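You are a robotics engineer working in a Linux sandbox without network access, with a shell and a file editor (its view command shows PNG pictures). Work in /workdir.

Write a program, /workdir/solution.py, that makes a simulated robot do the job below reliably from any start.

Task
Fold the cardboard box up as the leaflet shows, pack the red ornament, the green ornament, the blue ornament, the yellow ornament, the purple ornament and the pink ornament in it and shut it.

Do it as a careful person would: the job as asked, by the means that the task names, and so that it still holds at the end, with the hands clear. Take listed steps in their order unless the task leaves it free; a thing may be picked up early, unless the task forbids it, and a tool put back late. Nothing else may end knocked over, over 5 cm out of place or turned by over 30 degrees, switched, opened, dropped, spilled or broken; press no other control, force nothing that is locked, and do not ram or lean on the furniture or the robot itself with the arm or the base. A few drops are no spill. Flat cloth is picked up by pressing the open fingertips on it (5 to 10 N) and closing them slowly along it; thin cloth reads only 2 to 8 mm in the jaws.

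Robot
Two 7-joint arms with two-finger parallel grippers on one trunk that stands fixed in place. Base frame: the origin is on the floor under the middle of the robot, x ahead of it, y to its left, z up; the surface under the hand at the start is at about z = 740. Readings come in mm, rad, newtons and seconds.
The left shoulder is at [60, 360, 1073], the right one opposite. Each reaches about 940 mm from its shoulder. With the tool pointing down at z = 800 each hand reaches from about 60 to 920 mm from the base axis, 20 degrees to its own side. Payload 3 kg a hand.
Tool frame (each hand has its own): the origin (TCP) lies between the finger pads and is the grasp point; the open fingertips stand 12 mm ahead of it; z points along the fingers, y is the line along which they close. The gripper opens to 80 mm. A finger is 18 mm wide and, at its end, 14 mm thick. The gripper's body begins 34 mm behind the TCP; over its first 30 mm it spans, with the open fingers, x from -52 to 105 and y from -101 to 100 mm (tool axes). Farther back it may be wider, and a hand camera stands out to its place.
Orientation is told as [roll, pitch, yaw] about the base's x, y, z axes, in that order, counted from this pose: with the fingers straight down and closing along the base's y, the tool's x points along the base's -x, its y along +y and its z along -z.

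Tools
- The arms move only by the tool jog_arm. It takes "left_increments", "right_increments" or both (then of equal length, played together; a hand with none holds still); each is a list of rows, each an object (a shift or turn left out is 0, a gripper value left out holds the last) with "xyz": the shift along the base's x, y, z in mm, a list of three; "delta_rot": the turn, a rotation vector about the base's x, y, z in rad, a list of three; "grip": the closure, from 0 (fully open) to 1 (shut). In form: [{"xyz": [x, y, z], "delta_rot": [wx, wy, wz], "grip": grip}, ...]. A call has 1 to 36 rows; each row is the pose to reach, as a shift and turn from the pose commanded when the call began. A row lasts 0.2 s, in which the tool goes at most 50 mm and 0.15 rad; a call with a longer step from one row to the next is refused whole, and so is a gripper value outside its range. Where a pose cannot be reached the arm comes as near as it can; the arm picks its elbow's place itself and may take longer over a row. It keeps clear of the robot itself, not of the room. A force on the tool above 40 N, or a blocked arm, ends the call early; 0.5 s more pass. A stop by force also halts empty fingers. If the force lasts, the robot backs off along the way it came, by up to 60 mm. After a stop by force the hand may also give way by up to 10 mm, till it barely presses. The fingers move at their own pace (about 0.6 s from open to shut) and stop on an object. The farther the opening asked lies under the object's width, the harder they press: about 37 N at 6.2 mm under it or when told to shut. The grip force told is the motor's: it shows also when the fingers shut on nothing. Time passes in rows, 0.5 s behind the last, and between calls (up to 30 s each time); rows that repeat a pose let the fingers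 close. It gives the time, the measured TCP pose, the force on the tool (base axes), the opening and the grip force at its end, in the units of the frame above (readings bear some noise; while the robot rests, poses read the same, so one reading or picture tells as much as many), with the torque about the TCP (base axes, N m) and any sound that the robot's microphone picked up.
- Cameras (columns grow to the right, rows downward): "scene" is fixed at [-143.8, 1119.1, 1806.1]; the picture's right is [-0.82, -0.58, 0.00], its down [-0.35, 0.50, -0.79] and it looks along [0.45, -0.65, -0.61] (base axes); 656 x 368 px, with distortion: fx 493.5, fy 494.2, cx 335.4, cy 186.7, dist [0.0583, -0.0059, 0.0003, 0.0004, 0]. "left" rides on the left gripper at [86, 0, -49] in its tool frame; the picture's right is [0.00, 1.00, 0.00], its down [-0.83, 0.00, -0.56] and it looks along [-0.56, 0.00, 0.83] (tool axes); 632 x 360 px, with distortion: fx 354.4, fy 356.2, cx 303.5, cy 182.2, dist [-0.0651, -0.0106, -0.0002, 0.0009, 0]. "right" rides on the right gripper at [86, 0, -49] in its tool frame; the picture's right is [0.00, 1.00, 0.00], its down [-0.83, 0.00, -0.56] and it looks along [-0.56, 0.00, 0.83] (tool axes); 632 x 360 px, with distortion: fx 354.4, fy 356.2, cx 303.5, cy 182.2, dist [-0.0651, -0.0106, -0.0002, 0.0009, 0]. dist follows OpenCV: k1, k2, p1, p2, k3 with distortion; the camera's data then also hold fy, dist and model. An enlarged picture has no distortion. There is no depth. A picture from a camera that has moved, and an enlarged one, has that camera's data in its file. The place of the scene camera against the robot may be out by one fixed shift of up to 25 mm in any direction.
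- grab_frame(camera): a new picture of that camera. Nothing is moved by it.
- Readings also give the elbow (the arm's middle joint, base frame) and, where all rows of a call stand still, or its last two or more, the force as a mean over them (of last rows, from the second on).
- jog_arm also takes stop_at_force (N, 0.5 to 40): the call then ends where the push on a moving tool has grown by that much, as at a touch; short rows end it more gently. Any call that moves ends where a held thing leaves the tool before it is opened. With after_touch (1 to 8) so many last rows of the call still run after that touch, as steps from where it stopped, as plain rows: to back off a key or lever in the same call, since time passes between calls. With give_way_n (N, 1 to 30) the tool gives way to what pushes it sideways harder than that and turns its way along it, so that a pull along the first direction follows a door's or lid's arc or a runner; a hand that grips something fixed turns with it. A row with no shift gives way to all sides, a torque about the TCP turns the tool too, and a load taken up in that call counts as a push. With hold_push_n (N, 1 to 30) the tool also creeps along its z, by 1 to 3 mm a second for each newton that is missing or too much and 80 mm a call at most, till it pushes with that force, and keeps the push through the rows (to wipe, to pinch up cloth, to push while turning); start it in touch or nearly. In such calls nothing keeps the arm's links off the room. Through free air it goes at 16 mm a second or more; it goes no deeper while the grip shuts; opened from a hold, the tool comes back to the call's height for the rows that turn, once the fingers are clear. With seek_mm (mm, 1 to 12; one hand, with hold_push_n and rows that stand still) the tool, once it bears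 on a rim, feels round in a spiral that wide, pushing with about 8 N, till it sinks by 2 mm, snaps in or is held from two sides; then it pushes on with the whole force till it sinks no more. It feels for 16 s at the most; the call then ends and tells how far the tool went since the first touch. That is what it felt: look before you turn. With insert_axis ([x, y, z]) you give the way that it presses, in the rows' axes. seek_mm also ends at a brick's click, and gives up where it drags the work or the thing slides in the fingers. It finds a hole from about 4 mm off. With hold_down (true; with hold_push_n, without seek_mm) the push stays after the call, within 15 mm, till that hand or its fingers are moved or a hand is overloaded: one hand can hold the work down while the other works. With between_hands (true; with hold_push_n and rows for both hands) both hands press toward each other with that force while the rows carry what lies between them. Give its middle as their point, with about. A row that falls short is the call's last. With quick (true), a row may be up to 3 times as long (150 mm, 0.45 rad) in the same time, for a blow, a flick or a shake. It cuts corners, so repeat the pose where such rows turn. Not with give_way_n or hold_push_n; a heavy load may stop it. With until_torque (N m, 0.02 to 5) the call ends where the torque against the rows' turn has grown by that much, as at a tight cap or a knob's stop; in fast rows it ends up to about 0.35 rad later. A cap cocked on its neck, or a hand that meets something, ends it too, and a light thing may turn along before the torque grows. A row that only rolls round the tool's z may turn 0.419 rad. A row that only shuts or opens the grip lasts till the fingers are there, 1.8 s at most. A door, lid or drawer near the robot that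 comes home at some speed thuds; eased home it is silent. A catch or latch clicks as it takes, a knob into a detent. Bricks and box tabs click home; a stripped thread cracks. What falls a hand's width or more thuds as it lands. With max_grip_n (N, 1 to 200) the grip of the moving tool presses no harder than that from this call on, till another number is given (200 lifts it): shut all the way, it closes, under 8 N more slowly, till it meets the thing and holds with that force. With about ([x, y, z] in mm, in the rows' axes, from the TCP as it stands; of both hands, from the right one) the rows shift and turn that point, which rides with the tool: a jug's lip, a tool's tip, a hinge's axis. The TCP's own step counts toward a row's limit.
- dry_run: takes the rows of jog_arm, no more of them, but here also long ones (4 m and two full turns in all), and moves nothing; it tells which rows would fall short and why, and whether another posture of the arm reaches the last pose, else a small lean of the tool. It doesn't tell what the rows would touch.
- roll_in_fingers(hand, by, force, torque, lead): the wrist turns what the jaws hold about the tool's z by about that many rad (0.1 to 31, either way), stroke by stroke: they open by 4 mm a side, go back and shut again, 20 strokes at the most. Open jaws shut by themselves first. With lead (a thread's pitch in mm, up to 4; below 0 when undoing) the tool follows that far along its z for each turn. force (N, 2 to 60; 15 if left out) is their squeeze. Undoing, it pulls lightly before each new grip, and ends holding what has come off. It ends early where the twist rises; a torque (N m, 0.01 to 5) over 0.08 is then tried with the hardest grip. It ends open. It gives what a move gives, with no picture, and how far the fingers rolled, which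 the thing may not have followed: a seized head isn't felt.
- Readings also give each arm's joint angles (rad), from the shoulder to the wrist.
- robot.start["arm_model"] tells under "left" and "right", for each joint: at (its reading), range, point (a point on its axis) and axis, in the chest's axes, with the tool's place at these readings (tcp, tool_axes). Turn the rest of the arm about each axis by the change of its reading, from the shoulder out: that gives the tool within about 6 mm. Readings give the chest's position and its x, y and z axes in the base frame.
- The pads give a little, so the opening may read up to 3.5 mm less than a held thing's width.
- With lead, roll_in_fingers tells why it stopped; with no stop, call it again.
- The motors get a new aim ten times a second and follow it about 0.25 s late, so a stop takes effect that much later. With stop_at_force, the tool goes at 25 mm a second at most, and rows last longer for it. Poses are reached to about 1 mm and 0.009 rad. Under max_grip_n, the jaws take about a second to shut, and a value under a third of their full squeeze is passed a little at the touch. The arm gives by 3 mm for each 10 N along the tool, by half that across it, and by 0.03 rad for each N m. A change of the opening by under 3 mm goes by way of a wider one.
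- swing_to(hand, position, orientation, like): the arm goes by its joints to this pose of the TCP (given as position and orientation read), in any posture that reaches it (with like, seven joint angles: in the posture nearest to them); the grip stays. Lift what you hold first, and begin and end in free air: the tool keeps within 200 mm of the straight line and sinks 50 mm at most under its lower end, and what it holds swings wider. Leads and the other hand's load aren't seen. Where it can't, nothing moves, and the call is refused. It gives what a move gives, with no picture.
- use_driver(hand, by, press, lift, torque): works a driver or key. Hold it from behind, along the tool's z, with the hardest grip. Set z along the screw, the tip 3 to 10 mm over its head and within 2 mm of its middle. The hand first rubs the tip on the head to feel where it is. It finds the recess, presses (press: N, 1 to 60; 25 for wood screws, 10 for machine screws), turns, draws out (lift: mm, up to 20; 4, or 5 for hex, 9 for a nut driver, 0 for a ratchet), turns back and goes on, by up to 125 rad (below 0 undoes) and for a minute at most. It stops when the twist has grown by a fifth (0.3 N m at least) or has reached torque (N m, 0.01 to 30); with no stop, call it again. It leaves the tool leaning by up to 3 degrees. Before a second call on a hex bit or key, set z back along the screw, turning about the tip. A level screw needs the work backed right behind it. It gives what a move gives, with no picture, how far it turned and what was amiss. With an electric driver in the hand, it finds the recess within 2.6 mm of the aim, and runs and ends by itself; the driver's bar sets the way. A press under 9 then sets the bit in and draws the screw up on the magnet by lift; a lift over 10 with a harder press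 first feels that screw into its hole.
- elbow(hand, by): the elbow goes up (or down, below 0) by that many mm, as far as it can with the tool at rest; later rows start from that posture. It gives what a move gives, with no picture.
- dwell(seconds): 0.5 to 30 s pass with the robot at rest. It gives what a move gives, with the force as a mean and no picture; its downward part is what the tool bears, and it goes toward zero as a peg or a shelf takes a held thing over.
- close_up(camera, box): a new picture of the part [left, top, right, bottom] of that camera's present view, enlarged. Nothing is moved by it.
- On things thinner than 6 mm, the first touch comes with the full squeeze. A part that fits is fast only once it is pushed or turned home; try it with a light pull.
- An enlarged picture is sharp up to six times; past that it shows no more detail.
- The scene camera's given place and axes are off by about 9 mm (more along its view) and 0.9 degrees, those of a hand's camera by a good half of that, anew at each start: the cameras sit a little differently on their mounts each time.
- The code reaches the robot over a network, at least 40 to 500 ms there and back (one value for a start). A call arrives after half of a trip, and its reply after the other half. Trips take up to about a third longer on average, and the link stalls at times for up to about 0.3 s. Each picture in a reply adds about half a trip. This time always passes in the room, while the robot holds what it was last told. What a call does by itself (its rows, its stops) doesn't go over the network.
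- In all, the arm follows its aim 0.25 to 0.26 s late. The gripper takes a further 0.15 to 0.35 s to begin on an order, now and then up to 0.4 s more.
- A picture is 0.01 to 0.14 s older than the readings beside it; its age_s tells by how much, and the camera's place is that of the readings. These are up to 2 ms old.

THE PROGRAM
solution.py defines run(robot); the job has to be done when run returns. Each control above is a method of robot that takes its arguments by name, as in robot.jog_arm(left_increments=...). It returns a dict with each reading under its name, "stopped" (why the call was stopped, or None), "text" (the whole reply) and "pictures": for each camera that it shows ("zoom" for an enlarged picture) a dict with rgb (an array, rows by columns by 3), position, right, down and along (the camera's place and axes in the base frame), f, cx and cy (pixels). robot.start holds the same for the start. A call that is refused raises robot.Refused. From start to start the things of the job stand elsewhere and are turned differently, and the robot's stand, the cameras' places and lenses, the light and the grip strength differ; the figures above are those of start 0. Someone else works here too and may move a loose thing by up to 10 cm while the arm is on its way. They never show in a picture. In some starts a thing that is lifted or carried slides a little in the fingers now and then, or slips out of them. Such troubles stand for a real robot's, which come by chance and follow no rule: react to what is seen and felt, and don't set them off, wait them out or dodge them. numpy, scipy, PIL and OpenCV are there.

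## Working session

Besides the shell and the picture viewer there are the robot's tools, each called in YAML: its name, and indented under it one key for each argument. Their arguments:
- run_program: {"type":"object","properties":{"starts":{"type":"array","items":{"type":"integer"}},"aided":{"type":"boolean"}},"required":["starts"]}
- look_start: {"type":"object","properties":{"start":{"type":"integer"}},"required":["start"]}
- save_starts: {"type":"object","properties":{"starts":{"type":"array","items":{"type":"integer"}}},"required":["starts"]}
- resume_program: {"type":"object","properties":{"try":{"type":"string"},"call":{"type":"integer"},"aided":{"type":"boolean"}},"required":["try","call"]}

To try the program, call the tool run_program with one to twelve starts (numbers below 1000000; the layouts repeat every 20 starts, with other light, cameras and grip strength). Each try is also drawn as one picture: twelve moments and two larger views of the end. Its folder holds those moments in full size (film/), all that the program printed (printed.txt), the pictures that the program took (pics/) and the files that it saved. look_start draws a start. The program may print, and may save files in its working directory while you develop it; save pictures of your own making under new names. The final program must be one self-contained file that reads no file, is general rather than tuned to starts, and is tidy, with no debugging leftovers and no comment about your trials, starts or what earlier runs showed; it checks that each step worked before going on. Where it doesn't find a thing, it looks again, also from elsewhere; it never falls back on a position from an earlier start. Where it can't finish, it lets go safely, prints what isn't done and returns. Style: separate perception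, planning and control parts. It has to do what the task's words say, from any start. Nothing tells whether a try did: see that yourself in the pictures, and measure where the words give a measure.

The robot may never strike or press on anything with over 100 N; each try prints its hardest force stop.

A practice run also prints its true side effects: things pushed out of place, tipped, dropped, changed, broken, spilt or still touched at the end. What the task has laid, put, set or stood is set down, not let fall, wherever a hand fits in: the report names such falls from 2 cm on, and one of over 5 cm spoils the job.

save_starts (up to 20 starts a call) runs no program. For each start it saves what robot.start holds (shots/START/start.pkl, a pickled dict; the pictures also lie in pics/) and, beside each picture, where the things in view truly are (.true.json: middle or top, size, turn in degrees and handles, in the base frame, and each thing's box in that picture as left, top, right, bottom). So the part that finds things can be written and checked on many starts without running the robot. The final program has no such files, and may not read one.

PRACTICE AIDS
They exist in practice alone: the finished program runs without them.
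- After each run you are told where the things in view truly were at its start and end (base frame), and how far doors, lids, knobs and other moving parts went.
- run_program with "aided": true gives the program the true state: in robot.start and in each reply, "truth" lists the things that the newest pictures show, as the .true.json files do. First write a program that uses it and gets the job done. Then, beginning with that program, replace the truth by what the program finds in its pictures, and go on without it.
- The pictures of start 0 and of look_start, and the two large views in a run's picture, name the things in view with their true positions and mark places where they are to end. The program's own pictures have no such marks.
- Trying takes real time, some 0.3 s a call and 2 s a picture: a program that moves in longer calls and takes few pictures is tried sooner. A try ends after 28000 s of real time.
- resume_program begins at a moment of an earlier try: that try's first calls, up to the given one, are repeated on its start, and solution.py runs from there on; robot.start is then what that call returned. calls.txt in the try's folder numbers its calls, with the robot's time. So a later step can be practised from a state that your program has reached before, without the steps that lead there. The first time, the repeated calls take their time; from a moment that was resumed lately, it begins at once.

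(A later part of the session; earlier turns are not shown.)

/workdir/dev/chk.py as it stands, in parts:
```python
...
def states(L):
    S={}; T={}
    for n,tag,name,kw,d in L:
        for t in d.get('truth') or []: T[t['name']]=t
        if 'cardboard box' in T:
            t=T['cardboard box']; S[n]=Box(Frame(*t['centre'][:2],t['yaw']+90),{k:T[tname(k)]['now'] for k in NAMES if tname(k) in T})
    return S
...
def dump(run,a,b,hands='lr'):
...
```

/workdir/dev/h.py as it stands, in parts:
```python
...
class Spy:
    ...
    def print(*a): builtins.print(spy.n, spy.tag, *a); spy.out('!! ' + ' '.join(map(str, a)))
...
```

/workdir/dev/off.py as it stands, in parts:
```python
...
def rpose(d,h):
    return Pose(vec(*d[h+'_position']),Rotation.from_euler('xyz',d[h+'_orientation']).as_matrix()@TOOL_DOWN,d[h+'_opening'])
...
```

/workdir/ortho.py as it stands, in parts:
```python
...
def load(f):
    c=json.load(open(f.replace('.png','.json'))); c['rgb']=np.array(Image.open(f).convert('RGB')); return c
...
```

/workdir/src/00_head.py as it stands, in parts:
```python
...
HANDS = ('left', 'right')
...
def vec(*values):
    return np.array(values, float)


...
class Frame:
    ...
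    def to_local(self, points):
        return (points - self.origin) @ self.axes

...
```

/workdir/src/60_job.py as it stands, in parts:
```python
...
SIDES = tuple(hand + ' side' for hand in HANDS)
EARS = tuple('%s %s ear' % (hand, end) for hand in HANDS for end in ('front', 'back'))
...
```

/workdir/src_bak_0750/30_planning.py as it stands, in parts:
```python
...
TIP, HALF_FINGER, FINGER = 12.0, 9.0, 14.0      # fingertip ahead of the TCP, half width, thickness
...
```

```bash
cd /workdir && cat dev/off.py && cut -c1-200 runs/070_start3/dev.txt | tail -60
```

```text
import glob, pickle, time, sys
for _f in sorted(glob.glob('/workdir/src/[0-9]*.py')): exec(compile(open(_f).read(),_f,'exec'))
from PIL import Image
np.set_printoptions(precision=2,suppress=True,linewidth=200)
def load(run):
    L=pickle.load(open(glob.glob(f'/workdir/runs/{run}*/log.pkl')[0],'rb'))
    for n,tag,name,kw,d in L:
        for p in d['pictures'].values(): p['rgb']=cv2.imdecode(p['rgb'],1)
    return L
def pics(L): return [(n,tag,c,p,d) for n,tag,name,kw,d in L for c,p in d['pictures'].items()]
def sheet(ims,name='m.png',cols=3,scale=1):
    if scale!=1: ims=[cv2.resize(i,None,fx=scale,fy=scale,interpolation=cv2.INTER_AREA) for i in ims]
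    ims=[np.dstack([i]*3) if i.ndim==2 else i for i in ims]
    h=max(i.shape[0] for i in ims); w=max(i.shape[1] for i in ims); n=-(-len(ims)//cols)
    o=np.zeros((h*n,w*min(cols,len(ims)),3),np.uint8)
    for k,i in enumerate(ims): o[k//cols*h:k//cols*h+i.shape[0],k%cols*w:k%cols*w+i.shape[1]]=i
    Image.fromarray(o).save('/workdir/'+name)

def rpose(d,h):
    return Pose(vec(*d[h+'_position']),Rotation.from_euler('xyz',d[h+'_orientation']).as_matrix()@TOOL_DOWN,d[h+'_opening'])
def views_of(L,cams):
    out=[]; last=L[0][4]
    for n,tag,name,kw,d in L:
        if 'left_position' in d: last=d
        for c,p in d['pictures'].items():
            if n and c in HANDS:
                v=View(p,cams[c],np.concatenate([hand_solids(rpose(last,h),h!=c) for h in HANDS])); v.n,v.tag,v.hand,v.truth,v.reading=n,tag,c,{t['name']:t for t in d.get('truth') or []},last; out.append(v)
    return out
def truth_box(L):
    t=[t for l in L for t in l[4].get('truth') or [] if t['name']=='cardboard box'][-1]; return Frame(*t['centre'][:2],t['yaw']+90)
def overlay(v,box,z=2,reach=3):
    im=cv2.resize(np.clip(v.rgb*1.2,0,255).astype(np.uint8),None,fx=z,fy=z,interpolation=cv2.INTER_CUBIC); e=outer_edges(v,box); o=match_edges(v,e,reach)
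    for p,k in zip(e.pixels,o):
        if v.contains(p): cv2.circle(im,tuple(((p+.5)*z*16-8).astype(int)),20,(0,255,0) if abs(k)<1.5 else (255,0,0),-1,cv2.LINE_AA,4)
    return im
177  283s look r rw 51/51? bw 43/0? l 1/5? found 0.94 err [0.4 0. ] -0.1
== bend_by_grip left left wing
183  290s look lr  found 0.94 err [ 0.8 -0.9] -0.1
186  293s check found 0.86 err [ 0.9 -0.5] -0.6
195  312s look l lw 51/51? bw 43/0? l 0/5? found 0.94 err [ 1.7 -0.9] -0.3
== bend_by_grip left flap
201  328s look l f 53/54? bw 41/0? l 2/2? found 0.97 err [ 0.7 -0.4] -0.4
== pack_all
209  339s look lr  found 0.98 err [ 0.8 -0.2] -0.2
212 orn red [-0.2  0.2 -0. ] gre [-0.9  1.1 -0. ] blu [-0.4  0.7 -0. ] yel [-0.8  0.7 -0. ] pur [-0.4  0.2 -0. ] pin [-0.7  0.5  0. ] | 
214 orn red [0.2 1.4 1.3] gre [-0.6  2.6  2.4] blu [0.2 1.3 0.5] yel [-1.   2.1  1.3]
220  355s check found 0.97 err [ 2.7 -0.5] 0.1
224 orn red [0.9 0.6 2.1]
226 orn gre [-0.5  1.3  1.6] yel [-0.7  1.2  0.8]
232  373s check found 0.98 err [ 1.6 -0.6] -0.2
236 orn red [0.2 0.9 2.5] gre [0.3 0.5 1.4]
238 orn blu [0.  1.2 1.2] yel [-0.9  2.4  2.5] pur [-0.9  0.8  1.3]
244  392s check found 0.94 err [ 1.2 -0.7] -0.2
248 orn red [ 1.7 -0.3  2.4] gre [ 1.5 -1.   2.3] blu [1.6 0.3 1.4]
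250 orn yel [12.5 -2.3  0.1] pin [-1.8  0.6  1.6]
!! Try 1: the yellow ornament is not where it was.
257  409s look lr  found 0.98 err [ 0.5 -0. ] -0.2
263  413s look lr  found 0.97 err [ 0.4 -0.2] -0.2
265 orn yel [-0.5  0.   1.7] pin [0.6 0.9 0. ]
271  425s check found 0.90 err [ 0.5 -0.6] -0.1
275 orn red [-1.1  0.6  1.7] gre [-1.   0.1  1.6] yel [-0.2  0.6  1.4]
277 orn pur [-0.   0.8  1.5] pin [-1.1  2.1  2.9]
283  444s check found 0.95 err [ 2.4 -0.6] -0.3
287 orn red [1.1 0.7 0.9] gre [1.4 0.2 0.6] yel [0.8 0.4 1.6] pur [1.5 0.2 1.2]
289 orn pin [-0.7  0.5  2.2]
295  462s check found 0.83 err [ 1.3 -0.5] -0.3
299 orn red [ 0.3  1.6 -0.5] gre [ 0.5  1.1 -0.2] blu [-0.3  1.1  0.4] pur [ 0.5  1.  -0.2] pin [-0.5 -0.4  1.9]
303  471s look lr  found 0.98 err [ 0.7 -0.4] -0.1
304 orn red [-0.9  0.1 -0.2] gre [-0.4 -0.1 -0.2] blu [-0.8  0.6 -0.2] yel [-0.2  0.5 -0.2] pur [-0.5 -0.1 -0.2] pin [-0.9  0.  -0.2] | [ 1 -8] [39 18] [ 37 -37] [ 7 55] [-29  27] [-10 -55]
== put_wings_in
309  477s look lr bw 42/43? l 2/0 lw 53/51 rw 52/51 f 52/54 found 0.96 err [0.5 0. ] -0.2
312  485s check found 0.74 err [3.4 1. ] -0.3
  # 317 stopped in row 7 (left hand): the force on the tool passed its limit at 56 N (the readings are from after the stop); the commanded pose is now the measured one
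!! Try 1: the arm was stopped: stopped in row 7 (left hand): the force on the tool passed its limit at 56 N (the readings are from after the stop); the commanded pose is now the measured one.
326  509s look lr bw 48/43? l 18/20 lw 52/51 rw 59/57 f 93/54 found 0.94 err [ 0.4 -0.2] -0.4
331  516s look lr bw 46/43? l 19/20 lw 52/51 rw 59/57 f 94/54 found 0.95 err [-0.1 -0.3] -0.4
334  524s check found 0.66 err [2.4 1.3] -0.5
  # 339 stopped in row 7 (left hand): the force on the tool passed its limit at 54 N (the readings are from after the stop); the commanded pose is now the measured one
!! Try 2: the arm was stopped: stopped in row 7 (left hand): the force on the tool passed its limit at 54 N (the readings are from after the stop); the commanded pose is now the measured one.
348  549s look lr bw 46/43? l 21/21 lw 52/51 rw 58/60 f 87/54 found 0.93 err [-0.1 -1.1] -0.1
353  556s look lr bw 45/43? l 23/21 lw 52/51 rw 62/60 f 91/54 found 0.92 err [-0.3 -1.1] -0.1
356  564s check found 0.65 err [2.5 0.5] -0.1
  # 361 stopped in row 7 (left hand): the force on the tool passed its limit at 60 N (the readings are from after the stop); the commanded pose is now the measured one
!! Try 3: the arm was stopped: stopped in row 7 (left hand): the force on the tool passed its limit at 60 N (the readings are from after the stop); the commanded pose is now the measured one.
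370  589s look lr bw 47/43? l 22/22 lw 53/51 rw 63/62 f 91/54 found 0.92 err [-0.1 -0.9] -0.5
375  597s look lr bw 49/43? l 19/22 lw 52/51 rw 86/62 f 89/54 found 0.82 err [ 0.1 -0.6] -0.6
378  605s check found 0.64 err [2.4 0.3] -0.7
  # 383 stopped in row 7 (left hand): the force on the tool passed its limit at 44 N (the readings are from after the stop); the commanded pose is now the measured one
!! Try 4: the arm was stopped: stopped in row 7 (left hand): the force on the tool passed its limit at 44 N (the readings are from after the stop); the commanded pose is now the measured one.
392  629s look lr bw 50/43? l 18/22 lw 52/51 rw 88/62 f 95/54 found 0.81 err [-0.5 -0.2] -0.5
397  637s look lr bw 51/43? l 17/22 lw 50/51 rw 88/62 f 92/54 found 0.82 err [ 0.1 -0.4] -0.5
400  645s check found 0.82 err [2.1 0.5] -0.5
  # 405 stopped in row 7 (left hand): the force on the tool passed its limit at 42 N (the readings are from after the stop); the commanded pose is now the measured one
!! Try 5: the arm was stopped: stopped in row 7 (left hand): the force on the tool passed its limit at 42 N (the readings are from after the stop); the commanded pose is now the measured one.
!! TROUBLE it went wrong 5 times
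```

```bash
cd /workdir && cat dev/s2.py | head -120; ls runs/070_start3 runs/070_start3/film
```

```text
def pinch_front(b,B,h,v=58):
    s=SG[h]; R=yawR(B,OUT[h])
    b.play({h:[(B.P(-66,s*v,110),R,.5),(B.P(-66,s*v,50),)]}); b.go(h,B.P(-66,s*v,27),step=12,hold=1); b.go(h,g=1,hold=1)
def unpinch_front(b,B,h,v=58):
    s=SG[h]; b.go(h,g=.5,hold=1); b.go(h,B.P(-66,s*v,100))
def back_up(b,B):
    def Q(th): return rot('y',-th)
    def pt(th,p): return B.P(*(V(-70,0,0)+Q(th)@(V(*p)-V(-70,0,0))))
    def holder(th): return (pt(th,(-66,58,27)),B.R@Q(th)@rot('z',-90)@R0,1)
    def lifter(th,a,lid,t=25,dv=0,dw=0):
        p=V(69,1.4)+39*V(cos(a),sin(a))+90*V(cos(a+lid),sin(a+lid))+1.4*V(sin(a+lid),-cos(a+lid))
        R=B.R@rot('x',t)@rot('z',90)@R0
        return (pt(th,(p[0],-113+dv,p[1]))+V(0,0,dw)-R@V(-9,14,-12),R,1)
    b.play({'left':[holder(0),holder(16)],'right':[lifter(16,0,0,dv=-35,dw=30),lifter(16,0,0,dv=-35,dw=-14)]},hold=1); rep2(b,B,'tipped')
    b.play({'right':[lifter(16,0,0,dw=-14),lifter(16,0,0)]},step=12,hold=1); rep2(b,B,'under')
    b.play({'left':[holder(th) for th in np.linspace(14,0,6)],'right':[lifter(th,a,min(a*.6,9)) for th,a in zip(np.linspace(14,0,6),np.linspace(5,35,6))]},hold=1); rep2(b,B,'35')
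    b.play({'right':[lifter(0,a,9,t=np.interp(a,[35,60],[25,35])) for a in np.linspace(42,70,5)]},hold=1); rep2(b,B,'70')
    b.play({'right':[lifter(0,a,9,t=35) for a in (77,84,90)]+[lifter(0,91,14,t=35)]},hold=20); rep2(b,B,'hold')
    b.play({'right':[lifter(0,a,l,t=35) for a,l in ((80,8),(70,5),(60,2),(50,0),(42,0))]+[lifter(0,42,0,t=25,dv=-40)]},hold=1); rep2(b,B,'rel')
def lidpt(bw,l,s,n=0):
    a=bw+l; return V(69,1.4)+39*V(cos(bw),sin(bw))+s*V(cos(a),sin(a))+n*V(-sin(a),cos(a))
def wing(b,B,h,top=100,tau=35):
    sg=SG[h]
    def at(bw,l,th,g,r=22,n0=0,pitch=None):
        a=bw+l if pitch is None else pitch; d=V(cos(a),0,sin(a)); n=V(-sin(a),0,cos(a)); e=V(0,sg,0)*cos(th)+n*sin(th)
        p=lidpt(bw,l,98,n0); z=-d*cos(tau)-e*sin(tau); x=e*cos(tau)-d*sin(tau)
        return (B.P(*(V(p[0],sg*82,p[1])+r*e)),B.R@np.stack([x,np.cross(z,x),z],1),g)
    b.play({h:[at(45,4,0,0,75,15,65),at(45,4,0,0,22,15,65),at(65,5,0,0,22,30)]},hold=1); rep2(b,B,'astride')
    b.play({h:[at(65,5,0,.4,22,20),at(65,5,0,.75,22,6),at(65,5,0,1)]},hold=3); rep2(b,B,'grip'); print(b.last[h+'_opening'])
    b.play({h:[at(65,5,t,1) for t in np.linspace(7,top,14)]},hold=3); rep2(b,B,'top')
    b.play({h:[at(bw,5,t,1) for bw,t in zip(np.linspace(62,46,6),np.linspace(top-8,top*.52,6))]+[at(46,5,top*.52,.75)]*3+[at(46,5,top*.52,.75,70)]}); rep2(b,B,'free')
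def flap(b,B,h,top=105,v=45):
    def at(bw,f,g,r=19,off=0,dv=0):
        a=bw+5; d=V(cos(a+f),sin(a+f)); p=lidpt(bw,5,128)+r*d+off*V(-d[1],d[0])
        return (B.P(p[0],SG[h]*(v+dv),p[1]),B.R@rot('y',90-a-f)@rot('z',OUT[h])@R0,g)
    b.play({h:[at(45,15,0,75,15,30),at(45,15,0,19,15),at(55,7,0,19,25),at(62,0,0,19,30)]},hold=1); rep2(b,B,'astride')
    b.play({h:[at(62,0,.4,19,20),at(62,0,.75,19,6),at(62,0,1)]},hold=3); rep2(b,B,'grip'); print(b.last[h+'_opening'])
    b.play({h:[at(np.interp(f,[0,40,top],[62,60,40]),f,1) for f in np.linspace(7,top,15)]},hold=3); rep2(b,B,'top')
    b.play({h:[at(44,f,1) for f in np.linspace(top-8,top*.52,6)]+[at(44,top*.52,.75)]*3+[at(44,top*.52,.75,70)]}); rep2(b,B,'free')
SLOTS=[(26,0,0),(-25,0,0),(25,49,45),(25,-49,-45),(-25,49,45),(-25,-49,-45)]
def pack(b,B):
    orn=sorted([t for k,t in b.truth.items() if k.endswith('ornament')],key=lambda t:(-t['centre'][1],t['centre'][0]))
    h='right'
    for t,(u,v,yaw) in zip(orn,SLOTS):
        c=V(*t['centre']); R=rot('z',yaw)@R0; top=V(c[0],c[1],850); p=V(c[0],c[1],746+3+12)
        b.play({h:[(top,R,.25),(p+V(0,0,25),),(p+V(0,0,6),),(p,)]},hold=1); b.go(h,g=1,hold=1,max_grip_n=15); o=b.last['right_opening']
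        Rb=B.R@R; b.play({h:[(top,),(B.P(u,v,95),Rb),(B.P(u,v,50),),(B.P(u,v,38),)]},hold=3); F0=b.force(h)
        r=b.go(h,B.P(u,v,15),step=5,stop_at_force=3); z=B.loc(b.pose(h)[0])[2]
        b.go(h,b.cmd[h][0],g=1-47/80,hold=1); b.play({h:[(B.P(u,v,45),),(B.P(u,v,100),)]})
        print(t['name'],o,F0,z)
def Apose(B,bw,l,phi,lean,vi=35,back=0,up=0,f=60,r=9):
    a=bw+l; R=B.R@rot('y',-phi)@rot('x',-lean)@rot('z',-180)@R0; C=lidpt(bw,l,128)
    d=min(a+f,180+phi); p=C+r*V(cos(d),sin(d))+1.4*V(sin(d),-cos(d))
    return tp(B,R,(-9,40,12),p[0]+back,vi,p[1]+up,0)
def Bpose(B,bw,l,phi,v,s=97,n=19,lean=20):
    p=lidpt(bw,l,s,n); R=B.R@rot('y',-phi)@rot('x',lean)@rot('z',90)@R0
    return tp(B,R,(-9,0,12),p[0],-v,p[1],1)
def stop_front(B,du=0,w=25): return tp(B,B.R@rot('y',-20)@R0,(-9,0,12),-70.4-du,0,w,0)
PUSH=((19,0,5),(24,0,11),(29,0,17),(34,0,22),(38,0,25))
def Ac(B,l,vo,up=0):
    lean=np.interp(l,[38,74],[25,21]); return Apose(B,90,l,np.interp(l,[38,74],[0,12]),lean,vo-80*cos(lean),up=up,r=np.interp(l,[38,74],[9,2]))
def Bc(B,l,v): return Bpose(B,90,l,np.interp(l,[38,74],[-20,12]),v)
def carry(b,B,bw0=41):
    b.play({'right':[stop_front(B,15,w) for w in (110,55,30)]+[stop_front(B,1)],'left':[Apose(B,bw0,0,0,0,back=15,up=u) for u in (70,30,10,0)]},hold=1)
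    b.play({'left':[Apose(B,bw,l,0,0) for bw,l in zip(np.linspace(bw0,82,7),np.linspace(0,6,7))]+[Apose(B,88,8,0,0),Apose(B,90,13,0,0)]},hold=1); rep2(b,B,'103')
    b.play({'left':[Apose(B,90,*k) for k in PUSH]},hold=1); rep2(b,B,'128')
    b.play({'right':[stop_front(B,15),stop_front(B,40,60),(B.P(-110,-110,110),yawR(B,45),1),(B.P(-50,-150,120),yawR(B,90),1),Bc(B,38,112)]},hold=1); rep2(b,B,'beside')
    b.play({'left':[Ac(B,38,v) for v in (104,98,92,87,83,80)],'right':[Bc(B,38,v) for v in (104,98,92,87,83,80)]},hold=2); rep2(b,B,'squeeze'); need(A(b,'left lid wing')>80,'lw')
    for L in ((42,46,50),(55,60),(65,70,74)):
        b.play({'left':[Ac(B,l,80) for l in L],'right':[Bc(B,l,80) for l in L]},hold=1); rep2(b,B,90+L[-1])
    b.play({'left':[Ac(B,74,v) for v in (84,90)],'right':[Bc(B,74,v) for v in (84,90)]},hold=1); rep2(b,B,'open')
    b.play({'left':[Ac(B,74,90,u) for u in (5,10,20,50)],'right':[Bc(B,74,v) for v in (95,100,110,120)]},step=10,hold=1); rep2(b,B,'free')
def stop_back(B,du=0,w=35): return tp(B,B.R@rot('y',12)@rot('z',-180)@R0,(-9,0,12),70.4+du,0,w,0)
def pusher(B,l,f,r=16,du=0,up=0):
    d=90+l+f; p=lidpt(90,l,128)+r*V(cos(d),sin(d))+1.4*V(sin(d),-cos(d))
    return tp(B,B.R@rot('y',-12)@R0,(-9,0,12),p[0]+du,0,p[1]+up,0)
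def presser(B,l,up=0):
    p=lidpt(90,l,116,-1.4); return tp(B,B.R@rot('y',-12)@R0,(9,0,12),p[0],0,p[1]+up,0)
def tuck(b,B,l0=73):
    b.play({'left':[(B.P(100,60,150),stop_back(B)[1],0),stop_back(B,6,90),stop_back(B,6),stop_back(B)],'right':[(B.P(-120,-60,150),pusher(B,l0,54)[1],0),pusher(B,l0,54,du=-30,up=40),pusher(B,l0,54,du=-30),pusher(B,l0,54,du=-20)]},hold=1)
    b.play({'right':[pusher(B,l0,54,du=d) for d in (-15,-10,-5,0)]+[pusher(B,l0,f) for f in (65,75,85)]},hold=1); rep2(b,B,'85')
    b.play({'right':[pusher(B,l0,95,du=4),pusher(B,l0,105,du=6.5)]},hold=2); rep2(b,B,'105')
    b.play({'right':[pusher(B,l,103,du=6.5) for l in (75,77,79.5)]},hold=1); rep2(b,B,'down')
    b.play({'right':[pusher(B,79.5,103,du=-2),pusher(B,79.5,103,du=-12),pusher(B,79.5,103,du=-14,up=30)]},hold=1); rep2(b,B,'off')
    b.play({'left':[stop_back(B,10),stop_back(B,15,90),(B.P(100,200,180),yawR(B,-120),0)]})
    b.play({'right':[presser(B,79,15)]+[presser(B,l) for l in (79,82,85,88,90,91)]},hold=10); rep2(b,B,'shut')
    b.play({'right':[presser(B,90,10),presser(B,90,60)]},hold=1); rep2(b,B,'clear')
runs/070_start3:
calls.txt
dev.txt
film
film.png
log.pkl
pics
printed.txt
solution.py
states.pkl

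runs/070_start3/film:
00_0s.png
01_26s.png
02_59s.png
03_92s.png
04_125s.png
05_162s.png
06_216s.png
07_268s.png
08_334s.png
09_420s.png
10_555s.png
11_660s.png
```

```bash
cd /workdir && cat > /tmp/a.py <<'E'
exec(open('/workdir/dev/chk.py').read())
dump('070_start3',309,319)
print('---- good')
import glob
print(glob.glob('/workdir/runs/05[6-9]*/printed.txt'))
E
timeout 100 python3 /tmp/a.py; tail -30 runs/056_start0/printed.txt | cut -c1-220;  tail -30 runs/057_start0/printed.txt | cut -c1-220
```

```text
310 jog l13r13  | l [213.1  75.  194.6] o80.0 F[-1  0  0] | r [-93.4  -0.  106. ] o79.7 F[1 1 0] wt81 fw89 iw98 lf54 rfe90 lfe90 llw51 rs90 
313 jog l6r6  | l [213.8  74.6 124.3] o80.0 F[0 0 1] | r [-80.   -0.2  21.4] o79.7 F[-1  0  0] fw89 wt81 iw98 rfe90 lfe90 lf54 llw51 
314 jog l16  | l [ -9.4  70.6 126.5] o80.1 F[ 0 -1  2] | r [-79.9  -0.3  21.5] o79.7 F[0 0 0] fw89 wt81 iw98 llw51 lfe90 rfe90 lf54 l37 
315 jog r20  | l [ -9.2  70.8 126.8] o80.1 F[-1  0  0] | r [  -4.4 -119.8  102.8] o4.2 F[1 0 0] rlw51 llw51 lf54 l36 rs90 ls91 rbe95 rfe90 
316 jog l10r10  | l [-12.6  48.3 126.4] o80.1 F[0 4 2] | r [-14.5 -86.2 103. ] o0.0 F[ 1 -4  0] rlw105 lf54 llw86 l37 rs90 rfe90 ls91 rbe95 
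317 jog l11r11  | l [-23.4  51.7 115. ] o80.1 F[-1  1  5] | r [-31.2 -83.4  80.3] o0.0 F[-1 -2 -2] rlw99 lf58 llw84 rs90 rfe90 l45 wt81 ls91 stopped in row 7 (left hand): the force on the too
318 jog l2  | l [-23.8  51.  114.8] o80.1 F[1 2 4] | r [-31.5 -83.7  80.4] o0.0 F[ 0 -2 -2] rlw99 lf58 llw83 rs90 rfe90 l45 wt81 ls91 
319 jog l1  | l [-14.   57.7 147.6] o80.0 F[0 0 0] | r [-28.4 -91.5  82.4] o0.0 F[-1 -1  1] rlw68 lf55 rs90 llw51 rfe90 l36 wt81 rbe95 
---- good
['/workdir/runs/058_start0/printed.txt', '/workdir/runs/057_start0/printed.txt', '/workdir/runs/056_start0/printed.txt', '/workdir/runs/059_start0/printed.txt']
103 l[ 39.9  75.6 182.3] F[0.5 0.2 1.1] r[-84.7  -0.   32.8] F[-0.7 -0.8 -0.6] | bw?41 fw:89 iw:96 lbe?96 llw:51 ls:90 l:12 lf:56 rbe?99 rlw?51 rs:90 wt:82 | [-1  0  1] -89 
128 l[ -9.   76.2 138.2] F[-0.8 -0.3  2.3] r[-84.8   0.2  32.7] F[-0.2 -0.5  0.6] | bw?41 fw:89 iw:96 lbe?96 llw:51 ls:90 l:36 lf:56 rbe?99 rlw?51 rs:90 wt:82 | [ 0 -1  1] -89 
beside l[ -9.3  76.8 138.1] F[-1.1  0.8  3. ] r[  -3.8 -124.8  113.7] F[ 0.5 -0.   0.7] | bw?41 fw?89 iw?96 lbe?96 llw:51 ls:90 l:37 lf:55 rbe:99 rlw:50 rs:90 wt:82 | [0 0 1] -89 
squeeze l[ -9.5  50.2 137.6] F[-0.3  4.4  1.3] r[ -3.4 -94.3 112.9] F[-0.6 -4.6 -0.6] | bw?41 fw?89 iw?96 lbe?96 llw:88 ls:90 l:37 lf:54 rbe:99 rlw:100 rs:90 wt:82 | [ 5 -2  1] -88 
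140 l[-28.2  49.6 118.9] F[-2.4  4.9  4.4] r[-16.6 -94.3  95. ] F[ 0.8 -4.  -1.9] | bw?41 fw?89 iw:96 lbe?96 llw:87 ls:90 l:49 lf:54 rbe?99 rlw:100 rs:90 wt:82 | [ 4 -2  1] -87 
150 l[-41.4  49.7 101.6] F[-0.8  3.8  1.6] r[-25.2 -93.9  80.3] F[ 0.5 -3.2 -2. ] | bw?41 fw?89 iw:96 lbe?96 llw:87 ls:90 l:59 lf:54 rbe?99 rlw:100 rs:90 wt:82 | [ 4 -1  2] -87 
  # 11 left hand out of reach, approached as far as the arm can: row 3 (row 3: joint 6 at its end (1 is at the shoulder); short by 7.0 mm and 0.035 rad)
ABORT reach
103 l[ 40.3  75.7 182.7] F[0.3 0.1 1.5] r[-85.   -0.1  33.2] F[-0.9 -0.8 -0.6] | bw?41 fw:89 iw:96 lbe?96 llw:51 ls:90 l:11 lf:60 rbe?99 rlw?51 rs:90 wt:82 | [-2  0  1] -89 
128 l[ -9.6  76.2 138.1] F[-1.1  1.3  2.5] r[-85.3  -0.   32.3] F[0.7 0.5 0.7] | bw?41 fw:89 iw:96 lbe?96 llw:51 ls:90 l:37 lf:56 rbe?99 rlw?51 rs:90 wt:82 | [ 0 -1  1] -89 
beside l[ -9.4  75.9 137.9] F[-1.1  0.1  3.2] r[  -3.5 -124.4  113.5] F[0.2 0.1 0. ] | bw?41 fw?89 iw?96 lbe?96 llw:51 ls:90 l:38 lf:55 rbe:99 rlw:50 rs:90 wt:82 | [ 0 -2  1] -89 
squeeze l[ -9.5  50.  137.5] F[-0.7  4.9  2.6] r[ -4.  -93.4 112.4] F[ 0.6 -5.7 -0.8] | bw?41 fw?89 iw?96 lbe?96 llw:86 ls:90 l:37 lf:54 rbe:99 rlw:104 rs:90 wt:82 | [ 4 -3  1] -87 
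140 l[-26.   49.7 119.3] F[-2.6  3.4  5.5] r[-16.4 -93.6  95.1] F[ 0.9 -4.3 -2.8] | bw?41 fw?89 iw:96 lbe?96 llw:87 ls:90 l:49 lf:54 rbe?99 rlw:103 rs:90 wt:82 | [ 5 -3  2] -87 
150 l[-37.3  49.5 102.5] F[-2.5  3.8  3.6] r[-25.1 -93.3  80.1] F[ 1.7 -3.9 -3. ] | bw?41 fw?89 iw:96 lbe?96 llw:87 ls:90 l:58 lf:54 rbe?99 rlw:104 rs:90 wt:82 | [ 6 -3  2] -88 
164 l[-46.6  48.8  75.7] F[-0.9  5.4  2.7] r[-32.1 -93.3  55.5] F[ 2.1 -5.1 -1.7] | bw?41 fw:89 iw:96 lbe?96 llw:87 ls?90 l:72 lf:54 rbe?99 rlw:104 rs:90 wt:82 | [ 8 -3  1] -90 
open l[-46.9  56.7  74.8] F[ 0.6 -0.   0.3] r[ -32.6 -101.7   56.9] F[ 0.3 -1.  -0.3] | bw?41 fw:89 iw:96 lbe?96 llw:87 ls:90 l?72 lf:54 rbe?99 rlw:87 rs:90 wt:82 | [8 1 1] -91 
free l[-46.2  57.6 125.7] F[ 0.3 -0.4  0.2] r[ -32.4 -132.2   56.9] F[ 0.5 -0.4  0. ] | bw?41 fw?89 iw:96 lbe?96 llw:87 ls?90 l:73 lf:54 rbe?99 rlw:87 rs:90 wt:82 | [8 1 1] -91 
 l[-40.6 190.6 200.7] F[-0.3 -1.1  0.2] r[ -42.6 -189.5  198.9] F[0.5 0.1 0. ] | bw?41 fw?89 iw?96 lbe?96 lfe:90 llw:87 ls:90 l?73 lf:54 rbe?99 rlw:87 rs:90 wt?82 | [8 1 1] -91 
 l[-40.5 190.4 200.6] F[-0.2  0.1  0.6] r[ -42.4 -189.4  198.9] F[ 0.4  0.6 -1. ] | bw?41 fw?89 iw?96 lbe?96 lfe:90 llw:87 ls:90 l?73 lf:54 rbe?99 rlw:87 rs:90 wt?82 | [8 1 1] -91 
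```

```bash
cd /workdir && cut -c1-160 runs/070_start0/dev.txt | head -50 | tail -38; cat > /tmp/a.py <<'E'
exec(open('/workdir/dev/chk.py').read())
dump('070_start0',88,101,'r')
L=load('070_start3')
n=[l[0] for l in L if l[1]=='roll_front']; dump('070_start3',n[0],n[-1]-3,'r')
E
timeout 100 python3 /tmp/a.py
```

```text
== square_up
 11   11s check found 0.99 err [-0.2  0.1] -0.5
 18   23s look lr  found 1.00 err [-0.1  0.4] 0.0
== lift_sides
 21   24s check found 1.00 err [-0.2  0.1] -0.1
 28   38s look lr ls 26/26 rs 25/26 found 0.83 err [-0.   0.3] -0.5
== crease_sides
 31   42s check found 0.77 err [0.  0.1] -0.5
 45   64s look lr ls 93/92 rs 87/90 lfe -33/-33 lbe -34/-34 rfe -19/-22 rbe -21/-22 found 0.95 err [-0.1  0.2] -0.5
== fold_ear left -1
 48   72s check found 0.87 err [-0.  -0.6] -0.3
 59   97s look l lfe 90/91? ls 93/92 found 1.00 err [ 0.  -0.4] -0.4
== fold_ear right -1
 64  102s look lr  found 1.00 err [-0.4 -0.2] 0.5
 67  105s check found 0.98 err [-0.4 -0.2] 0.4
 78  130s look r rfe 89/90? rs 91/90 found 0.99 err [0.  0.9] 0.4
== lift_front
 89  149s look r fw 14/16? found 0.96 err [-1.1  0.5] -0.3
== roll_front
105  177s look lr  found 0.57 err [-19.3   0.3] 0.2
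!! Try 1: the tabs did not click home.
110  181s look lr fw 64/55? wt 75/50? iw 8/58 found 0.63 err [-9.   0.1] 0.2
113  185s check found 0.63 err [-5.5  0.4] 0.1
  # 118 stopped in row 13 (right hand): the force on the tool passed its limit at 46 N (the readings are from after the stop); the commanded pose is now the mea
!! Try 2: the arm was stopped: stopped in row 13 (right hand): the force on the tool passed its limit at 46 N (the readings are from after the stop); the comman
126  206s look lr fw 42/47? wt 94/56? iw 9/52 found 0.91 err [-0.2  0.2] 0.2
129  211s check found 0.89 err [-0.1  0.4] 0.2
  # 134 stopped in row 13 (right hand): the force on the tool passed its limit at 45 N (the readings are from after the stop); the commanded pose is now the mea
!! Try 3: the arm was stopped: stopped in row 13 (right hand): the force on the tool passed its limit at 45 N (the readings are from after the stop); the comman
142  232s look lr fw 48/52? wt 91/56? iw 5/41 found 0.91 err [0.6 0.5] -0.1
145  237s check found 0.91 err [0.8 0.8] -0.1
  # 150 stopped in row 13 (right hand): the force on the tool passed its limit at 47 N (the readings are from after the stop); the commanded pose is now the mea
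!! Try 4: the arm was stopped: stopped in row 13 (right hand): the force on the tool passed its limit at 47 N (the readings are from after the stop); the comman
158  258s look lr fw 49/52? wt 90/56? iw 5/41 found 0.94 err [-0.  0.] -0.2
161  262s check found 0.87 err [-0.1  0.2] -0.3
  # 166 stopped in row 13 (right hand): the force on the tool passed its limit at 47 N (the readings are from after the stop); the commanded pose is now the mea
!! Try 5: the arm was stopped: stopped in row 13 (right hand): the force on the tool passed its limit at 47 N (the readings are from after the stop); the comman
!! TROUBLE it went wrong 5 times
88 swi   | r [ -72.9 -122.7  223.1] o79.6 F[-1  0  0] lbe-34 ls92 lfe91 rbe-22 rs90 
90 jog r23  | r [-104.3   -9.5   60.2] o43.3 F[-1  1  1] iw6 lbe-34 wt7 fw82 rfe90 ls92 
91 jog r19  | r [-56.6 -10.3  21.2] o44.3 F[1 1 5] wt98 fw91 iw14 lbe-34 rfe93 lfe92 ls92 
92 jog l2  | r [-56.8 -10.4  21. ] o44.1 F[2 1 5] wt99 fw91 iw14 rfe92 lbe-34 lfe92 rs91 
93 jog l3  | r [-55.5 -10.4  21. ] o44.0 F[3 0 3] wt98 fw91 iw14 rfe91 lfe92 rs91 ls92 lbe-34 
94 jog r5  | r [-55.  -10.9  21. ] o32.7 F[1 0 4] iw32 wt98 fw91 rfe90 lfe91 rs91 ls92 lbe-34 
95 jog r3  | r [-60.5 -11.3  14.9] o30.2 F[ 0  0 -1] iw87 fw85 wt61 rfe89 lfe89 rs90 ls92 lbe-34 
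96 jog r4  | r [-66.1 -10.9  12.8] o9.2 F[-1  0  2] fw91 iw110 wt70 rfe90 lfe90 rs90 ls92 lbe-34 
97 jog r4  | r [-65.6 -10.8  11.3] o9.5 F[ 0 -1  0] fw90 iw113 wt67 rfe90 lfe90 rs90 ls91 lbe-34 
98 jog r4  | r [-65.6 -10.9  11. ] o9.1 F[1 1 0] fw90 iw113 wt67 rfe90 lfe90 rs90 ls91 lbe-34 
99 jog r6  | r [-66.3 -10.4   6.8] o9.1 F[0 0 1] fw90 iw113 wt67 rfe90 lfe90 rs90 ls91 lbe-34 
100 jog r2  | r [-68.1 -10.8  10. ] o40.2 F[-1  0  0] fw55 iw65 wt56 rfe88 lfe89 rs90 ls91 lbe-34 
101 jog l7r7  | r [   1.9 -113.3  221. ] o79.8 F[ 0 -1  0] ls91 rs90 lbe-34 rfe88 lfe89 rbe-22 iw58 wt50 
90 jog r23  | r [-103.   -11.    60.1] o43.8 F[-2  1 -2] iw6 lbe-32 wt7 fw84 rfe92 ls92 
91 jog r19  | r [-55.7 -10.8  20.5] o44.1 F[ 2 -2  5] wt98 fw90 iw15 lbe-32 rfe92 lfe90 ls92 
92 jog l2  | r [-55.1 -10.6  20.2] o44.1 F[2 0 4] wt98 fw90 iw16 rfe91 lbe-32 lfe90 rs90 
93 jog l3  | r [-55.2 -10.5  20. ] o44.1 F[0 1 4] wt98 fw90 iw15 rfe91 lfe90 rs90 ls92 lbe-32 
94 jog r5  | r [-56.3 -10.7  19.3] o28.3 F[0 0 3] iw38 wt98 fw90 rfe90 lfe90 rs90 ls92 lbe-32 
95 jog r3  | r [-59.1  -9.7  17.4] o26.9 F[-1  0  1] iw49 wt98 fw91 rfe90 lfe90 rs90 ls92 lbe-32 stopped in row 3 (right hand): the held thing left
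96 jog r1  | r [-59.3 -10.1  17.1] o27.2 F[-1  0  4] iw50 wt98 fw91 rfe90 lfe90 rs90 ls92 lbe-32 
97 jog r4  | r [-67.  -10.1  16.4] o10.2 F[-3 -2 10] iw110 fw91 wt70 rfe90 lfe90 rs90 ls91 lbe-32 
98 jog r4  | r [-66.4  -9.5  16.4] o9.0 F[3 2 7] iw113 fw90 wt67 rfe90 lfe90 rs90 ls91 lbe-32 
99 jog r4  | r [-65.8 -11.1  14.8] o9.1 F[0 0 5] iw103 fw90 wt77 rfe90 lfe90 rs90 ls91 lbe-32 
100 jog r6  | r [-66.2 -11.8  10.3] o9.2 F[ 0 -1  8] iw99 fw90 wt82 rfe90 lfe90 rs90 ls91 lbe-32 
101 jog r2  | r [-67.8 -13.1  11.3] o40.5 F[1 1 0] fw89 iw97 wt82 rfe90 lfe90 rs90 ls91 lbe-32 
102 jog l7r7  | r [  18.5 -125.9  223.5] o80.0 F[1 0 1] ls91 lbe-32 rs90 rbe-23 lfe90 rfe90 wt82 iw97 
103 swi   | r [  18.7 -125.9  223.8] o80.0 F[0 1 0] ls91 rs90 lbe-32 rbe-23 rfe90 lfe90 wt82 
```

```bash
cd /workdir && cat > /tmp/a.py <<'E'
exec(open('/workdir/dev/chk.py').read())
for run in ('070_start0','070_start3'):
    L=load(run)
    for n,tag,name,kw,d in L[91:102]:
        t=[t for t in d.get('truth') or [] if t['name']=='cardboard box']
        print(n,{k:v for k,v in t[0].items() if k in('centre','yaw','size','tilt')} if t else None, d.get('right_grasp_force'), d.get('right_wrist_torque'))
print(t)
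E
timeout 100 python3 /tmp/a.py; cat dev/geo2.py | head -80
```

```text
91 {'centre': [505.0, 145.0, 741.0], 'size': [173.0, 138.0, 3.0], 'yaw': -89.0, 'tilt': 0} 1.5 [-0.03, -0.14, 0.02]
92 {'centre': [505.0, 145.0, 741.0], 'size': [173.0, 138.0, 3.0], 'yaw': -89.0, 'tilt': 0} 1.8 [0.01, -0.13, 0.05]
93 {'centre': [504.0, 145.0, 742.0], 'size': [173.0, 138.0, 3.0], 'yaw': -89.0, 'tilt': 0} 1.8 [0.01, -0.05, 0.01]
94 {'centre': [500.0, 146.0, 741.0], 'size': [173.0, 138.0, 3.0], 'yaw': -89.0, 'tilt': 0} 0.2 [-0.04, -0.08, -0.02]
95 {'centre': [501.0, 146.0, 748.0], 'size': [173.0, 138.0, 3.0], 'yaw': -89.0, 'tilt': 0} 11.0 [-0.04, 0.03, -0.03]
96 {'centre': [509.0, 146.0, 745.0], 'size': [173.0, 138.0, 3.0], 'yaw': -89.0, 'tilt': 3} 36.8 [-0.1, -0.39, -0.02]
97 {'centre': [504.0, 146.0, 748.0], 'size': [173.0, 138.0, 3.0], 'yaw': -89.0, 'tilt': 0} 37.2 [0.03, 0.03, 0.02]
98 {'centre': [504.0, 146.0, 747.0], 'size': [173.0, 138.0, 3.0], 'yaw': -89.0, 'tilt': 0} 8.7 [-0.02, 0.06, -0.04]
99 {'centre': [504.0, 145.0, 743.0], 'size': [173.0, 138.0, 3.0], 'yaw': -89.0, 'tilt': 0} 8.6 [-0.01, 0.05, -0.02]
100 {'centre': [506.0, 146.0, 742.0], 'size': [173.0, 138.0, 3.0], 'yaw': -89.0, 'tilt': 0} 0.0 [0.01, -0.01, -0.04]
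101 {'centre': [520.0, 135.0, 742.0], 'size': [173.0, 138.0, 3.0], 'yaw': -87.0, 'tilt': 0} 0.1 [-0.01, 0.01, -0.01]
91 {'centre': [504.0, 150.0, 741.0], 'size': [173.0, 138.0, 3.0], 'yaw': -90.0, 'tilt': 0} 1.9 [-0.02, -0.11, -0.04]
92 {'centre': [503.0, 150.0, 741.0], 'size': [173.0, 138.0, 3.0], 'yaw': -90.0, 'tilt': 0} 1.2 [-0.02, -0.09, -0.04]
93 {'centre': [503.0, 150.0, 741.0], 'size': [173.0, 138.0, 3.0], 'yaw': -90.0, 'tilt': 0} 1.4 [0.02, -0.14, -0.02]
94 {'centre': [501.0, 149.0, 741.0], 'size': [173.0, 138.0, 3.0], 'yaw': -90.0, 'tilt': 0} 3.6 [0.0, -0.06, 0.02]
95 {'centre': [500.0, 149.0, 742.0], 'size': [173.0, 138.0, 3.0], 'yaw': -90.0, 'tilt': 0} 3.4 [0.08, -0.1, 0.08]
96 {'centre': [501.0, 149.0, 741.0], 'size': [173.0, 138.0, 3.0], 'yaw': -90.0, 'tilt': 0} 3.9 [0.02, -0.07, 0.07]
97 {'centre': [510.0, 150.0, 741.0], 'size': [173.0, 138.0, 3.0], 'yaw': -90.0, 'tilt': 0} 41.0 [0.14, -0.6, 0.02]
98 {'centre': [507.0, 149.0, 742.0], 'size': [173.0, 138.0, 3.0], 'yaw': -90.0, 'tilt': 0} 36.1 [-0.24, -0.01, 0.07]
99 {'centre': [506.0, 149.0, 742.0], 'size': [173.0, 138.0, 3.0], 'yaw': -91.0, 'tilt': 0} 6.9 [0.07, -0.01, -0.02]
100 {'centre': [506.0, 149.0, 742.0], 'size': [173.0, 138.0, 3.0], 'yaw': -91.0, 'tilt': 0} 7.0 [-0.01, -0.01, 0.01]
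101 {'centre': [506.0, 149.0, 742.0], 'size': [173.0, 138.0, 3.0], 'yaw': -91.0, 'tilt': 0} 0.1 [-0.03, 0.03, 0.0]
[{'name': 'cardboard box', 'centre': [506.0, 149.0, 742.0], 'size': [173.0, 138.0, 3.0], 'yaw': -91.0, 'tilt': 0, 'foot_top_z': [740.0, 743.0]}]
exec(open('/workdir/dev/fake.py').read())
def surf(solids):
    pass
def hand_points(opening):
    P=[]
    def blk(x0,x1,y0,y1,z0,z1,st=9):
        g=np.stack(np.meshgrid(*[np.linspace(a,b,max(2,int((b-a)/st)+1)) for a,b in ((x0,x1),(y0,y1),(z0,z1))]),-1).reshape(-1,3)
        P.append(g[np.any(np.isclose(g,(x0,y0,z0))|np.isclose(g,(x1,y1,z1)),1)])
    o=opening/2
    blk(-9,9,o,o+14,-34,12); blk(-9,9,-o-14,-o,-34,12); blk(-20,20,-101,101,-45,-34); blk(-31,31,-101,101,-115,-45,14); blk(-52,0,-25,25,-90,-45,14); blk(0,106,-26,26,-90,-34,14); blk(-45,45,-45,45,-300,-105,25)
    return np.concatenate(P)
def report(F,far,lim=30):
    out={}
    def note(k,v,extra):
        if v<out.get(k,(1e9,))[0]: out[k]=(round(float(v),2),extra)
    for (tag,cmd,q),box in zip(F.trace,F.boxes):
        pts={h:hand_points(cmd[h].opening)@cmd[h].axes.T+cmd[h].position for h in HANDS}
        if q['left'][3]>2.8: note((tag,'j4'),-q['left'][3],np.round(cmd['left'].position).astype(int).tolist())
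        for h in HANDS:
            p=pts[h]; hh=np.clip(p[:,2]-740,0,260); d=np.maximum((far+.61*hh-p[:,0])*.85,p[:,2]-1000); d[p[:,1]>300]=99
            if d.min()<lim: note((tag,'leaflet '+h),d.min(),np.round(box.frame.to_local(cmd[h].position)).astype(int).tolist())
        if np.linalg.norm(cmd['left'].position-cmd['right'].position)<330:
            d=clearance(cmd['left'],pts['right'])
            if d<lim: note((tag,'hands'),d,[np.round(box.frame.to_local(cmd[h].position)).astype(int).tolist() for h in HANDS])
    for k,v in out.items(): print('   ',k,v)
```

```bash
cd /workdir && cat > /tmp/a.py <<'E'
exec(open('/workdir/dev/chk.py').read())
import sys
def cd(run):
    L=load(run); S=states(L); print(run)
    for n,tag,name,kw,d in L:
        if tag!='crease_sides' or name!='jog_arm': continue
        F=S[n].frame; o=''
        p=[F.to_local(rpose(d,h).position+TIP*rpose(d,h).axes[:,2]) for h in HANDS]
        if p[0][2]>45: 
            if p[0][2]>200: print('   rest',[round(S[n].folds[k]) for k in SIDES+EARS]); 
            continue
        for h,q in zip(HANDS,p): o+=' | %5.1f %4.1f F%s'%(q[1],q[2],np.round(vec(*d[h+'_wrist_force'])@F.axes).astype(int)[1:])
        print(n,o,[round(S[n].folds[k]) for k in SIDES+EARS],(d.get('stopped') or '')[:30])
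        if n>50: break
for r in ('070_start0','070_start2','070_start9'): cd(r)
E
timeout 100 python3 /tmp/a.py; grep -A2 "== crease" runs/070*/dev.txt runs/067*/dev.txt | grep -v "==\|check\|^--" | cut -c1-170; grep -n -A14 "def crease_sides" src_bak_1215/60_job.py; grep -n -B1 -A12 "def side_raise_path" src_bak_1215/30_planning.py
```

```text
070_start0
32  |  77.7 28.5 F[2 1] | -78.2 27.8 F[-3  2] [127, 126, 0, 0, 0, 0] 
33  |  73.9 25.4 F[2 4] | -74.8 26.0 F[-3  1] [135, 132, -1, -1, 0, 0] 
34  |  72.0 23.5 F[6 6] | -72.7 24.1 F[-4  4] [140, 138, -7, -7, -3, -4] 
35  |  70.2 21.3 F[10 12] | -71.1 22.1 F[-7  8] [145, 142, -17, -18, -11, -11] 
36  |  68.5 19.1 F[13 18] | -69.5 20.0 F[-10  14] [149, 146, -28, -28, -21, -22] 
37  |  67.4 17.3 F[13 19] | -68.6 18.4 F[-12  17] [153, 150, -41, -42, -31, -31] 
38  |  66.6 15.3 F[ 9 14] | -67.6 17.6 F[-10  14] [157, 152, -58, -58, -39, -40] 
39  |  65.8 13.7 F[ 8 10] | -67.2 16.5 F[-8 12] [161, 154, -71, -71, -49, -50] 
   rest [92, 90, -33, -34, -22, -22]
070_start2
32  |  80.8 27.7 F[3 2] | -74.6 28.2 F[-2  1] [122, 130, 0, 0, 0, 0] 
33  |  77.3 25.0 F[4 3] | -71.7 26.0 F[-4  2] [131, 136, 0, 0, -2, -2] 
34  |  73.5 22.7 F[5 5] | -70.9 24.0 F[-6  7] [138, 141, -4, -4, -8, -8] 
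35  |  71.9 20.8 F[ 8 10] | -69.1 21.9 F[-9 11] [143, 145, -13, -14, -18, -18] 
36  |  70.6 18.8 F[13 16] | -67.7 19.8 F[-12  16] [148, 149, -24, -25, -29, -29] 
37  |  69.5 16.9 F[11 20] | -66.4 17.6 F[-13  17] [151, 154, -36, -36, -44, -45] 
38  |  68.4 15.6 F[10 15] | -64.7 14.5 F[-9 12] [154, 160, -49, -49, -65, -66] 
39  |  67.7 14.1 F[5 9] | -64.5 13.8 F[-8 10] [158, 161, -63, -64, -73, -74] 
   rest [92, 94, -30, -30, -36, -36]
070_start9
32  |  71.1 27.8 F[4 1] | -84.9 29.2 F[-4  2] [135, 114, -1, -1, 0, 0] 
33  |  69.4 26.7 F[4 6] | -80.3 26.2 F[-3  2] [139, 125, -5, -5, 0, 0] 
34  |  67.7 24.2 F[5 9] | -76.0 23.1 F[-3  3] [143, 135, -13, -14, 0, 0] 
35  |  65.9 21.4 F[10 15] | -74.6 21.1 F[-7  6] [148, 139, -26, -26, -6, -6] 
36  |  64.6 19.6 F[11 17] | -72.8 19.4 F[-9 10] [152, 144, -38, -39, -16, -16] 
37  |  62.6 16.1 F[ 8 12] | -71.7 18.0 F[-10  16] [158, 148, -61, -61, -25, -25] 
38  |  62.0 14.4 F[ 5 11] | -71.1 17.3 F[-9 15] [161, 149, -73, -74, -29, -30] 
39  |  62.0 14.3 F[ 6 11] | -70.8 16.9 F[-8 14] [161, 150, -75, -75, -34, -34] 
   rest [95, 88, -38, -39, -14, -14]
runs/070_start0/dev.txt- 45   64s look lr ls 93/92 rs 87/90 lfe -33/-33 lbe -34/-34 rfe -19/-22 rbe -21/-22 found 0.95 err [-0.1  0.2] -0.5
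runs/070_start2/dev.txt- 45   80s look lr ls 93/92 rs 94/94 lfe -29/-30 lbe -30/-30 rfe -36/-36 rbe -37/-36 found 1.00 err [0.9 1.3] -0.4
runs/070_start3/dev.txt- 45   65s look lr ls 92/92 rs 88/90 lfe -31/-32 lbe -33/-32 rfe -21/-23 rbe -23/-23 found 0.99 err [ 0.7 -0.8] -0.5
runs/070_start4/dev.txt- 45   66s look lr ls 91/91 rs 92/92 lfe -26/-27 lbe -27/-28 rfe -32/-33 rbe -34/-33 found 0.99 err [1.1 0.5] -0.1
runs/070_start7/dev.txt- 45   77s look lr ls 79/80 rs 77/95 lfe -1/-5? lbe 0/-1 rfe -42/-38 rbe -38/-38 found 0.82 err [-0.3  0. ] -0.2
runs/070_start9/dev.txt- 45   78s look lr ls 96/95 rs 87/88 lfe -38/-38 lbe -40/-39 rfe -12/-14 rbe -13/-14 found 0.99 err [-0.5  1.2] 0.1
runs/067_start1/dev.txt- 51   73s look lr ls 89/88 rs 87/88 lfe -24/-24 lbe -25/-25 rfe -22/-23 rbe -23/-23 found 0.98 err [-1.2  0. ] 0.0
runs/067_start2/dev.txt-  # 56 stopped in row 31 (left hand): the force on the tool passed its limit at 42 N (the readings are from after the stop); the commanded pose is
runs/067_start3/dev.txt-!! Try 1: the box is not where it was.
runs/067_start4/dev.txt-!! Try 1: the box is not where it was.
runs/067_start6/dev.txt-!! Try 1: the box is not where it was.
runs/067_start7/dev.txt- 39   67s look lr ls 90/89 rs 87/88 lfe -27/-27 lbe -28/-28 rfe -22/-23 rbe -22/-23 found 0.99 err [-0.5 -0.1] 0.6
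runs/067_start8/dev.txt-!! Try 1: the box is not where it was.
67:    def crease_sides(self):
68-        over, back = side_crease_paths()
69-        self.hover({hand: over[:1] for hand in HANDS})
70-        self.move({hand: over for hand in HANDS}, rest=18)
71-        self.move({hand: back for hand in HANDS}, rest=0)
72-        self.stand_by(*HANDS)
73-        self.look(HANDS, {**dict.fromkeys(SIDES, 88), **dict.fromkeys(EARS, -20)})
74-        for side in SIDES:
75-            self.need(side, 81)
76-
77-    def watching(self):
78-        return lid_watch_pose() if self.box.folds['back wall'] > 20 else watch_pose()
79-
80-    def hold(self, hand, pinching):
81-        """Makes this hand the holder, the other one standing by."""
```

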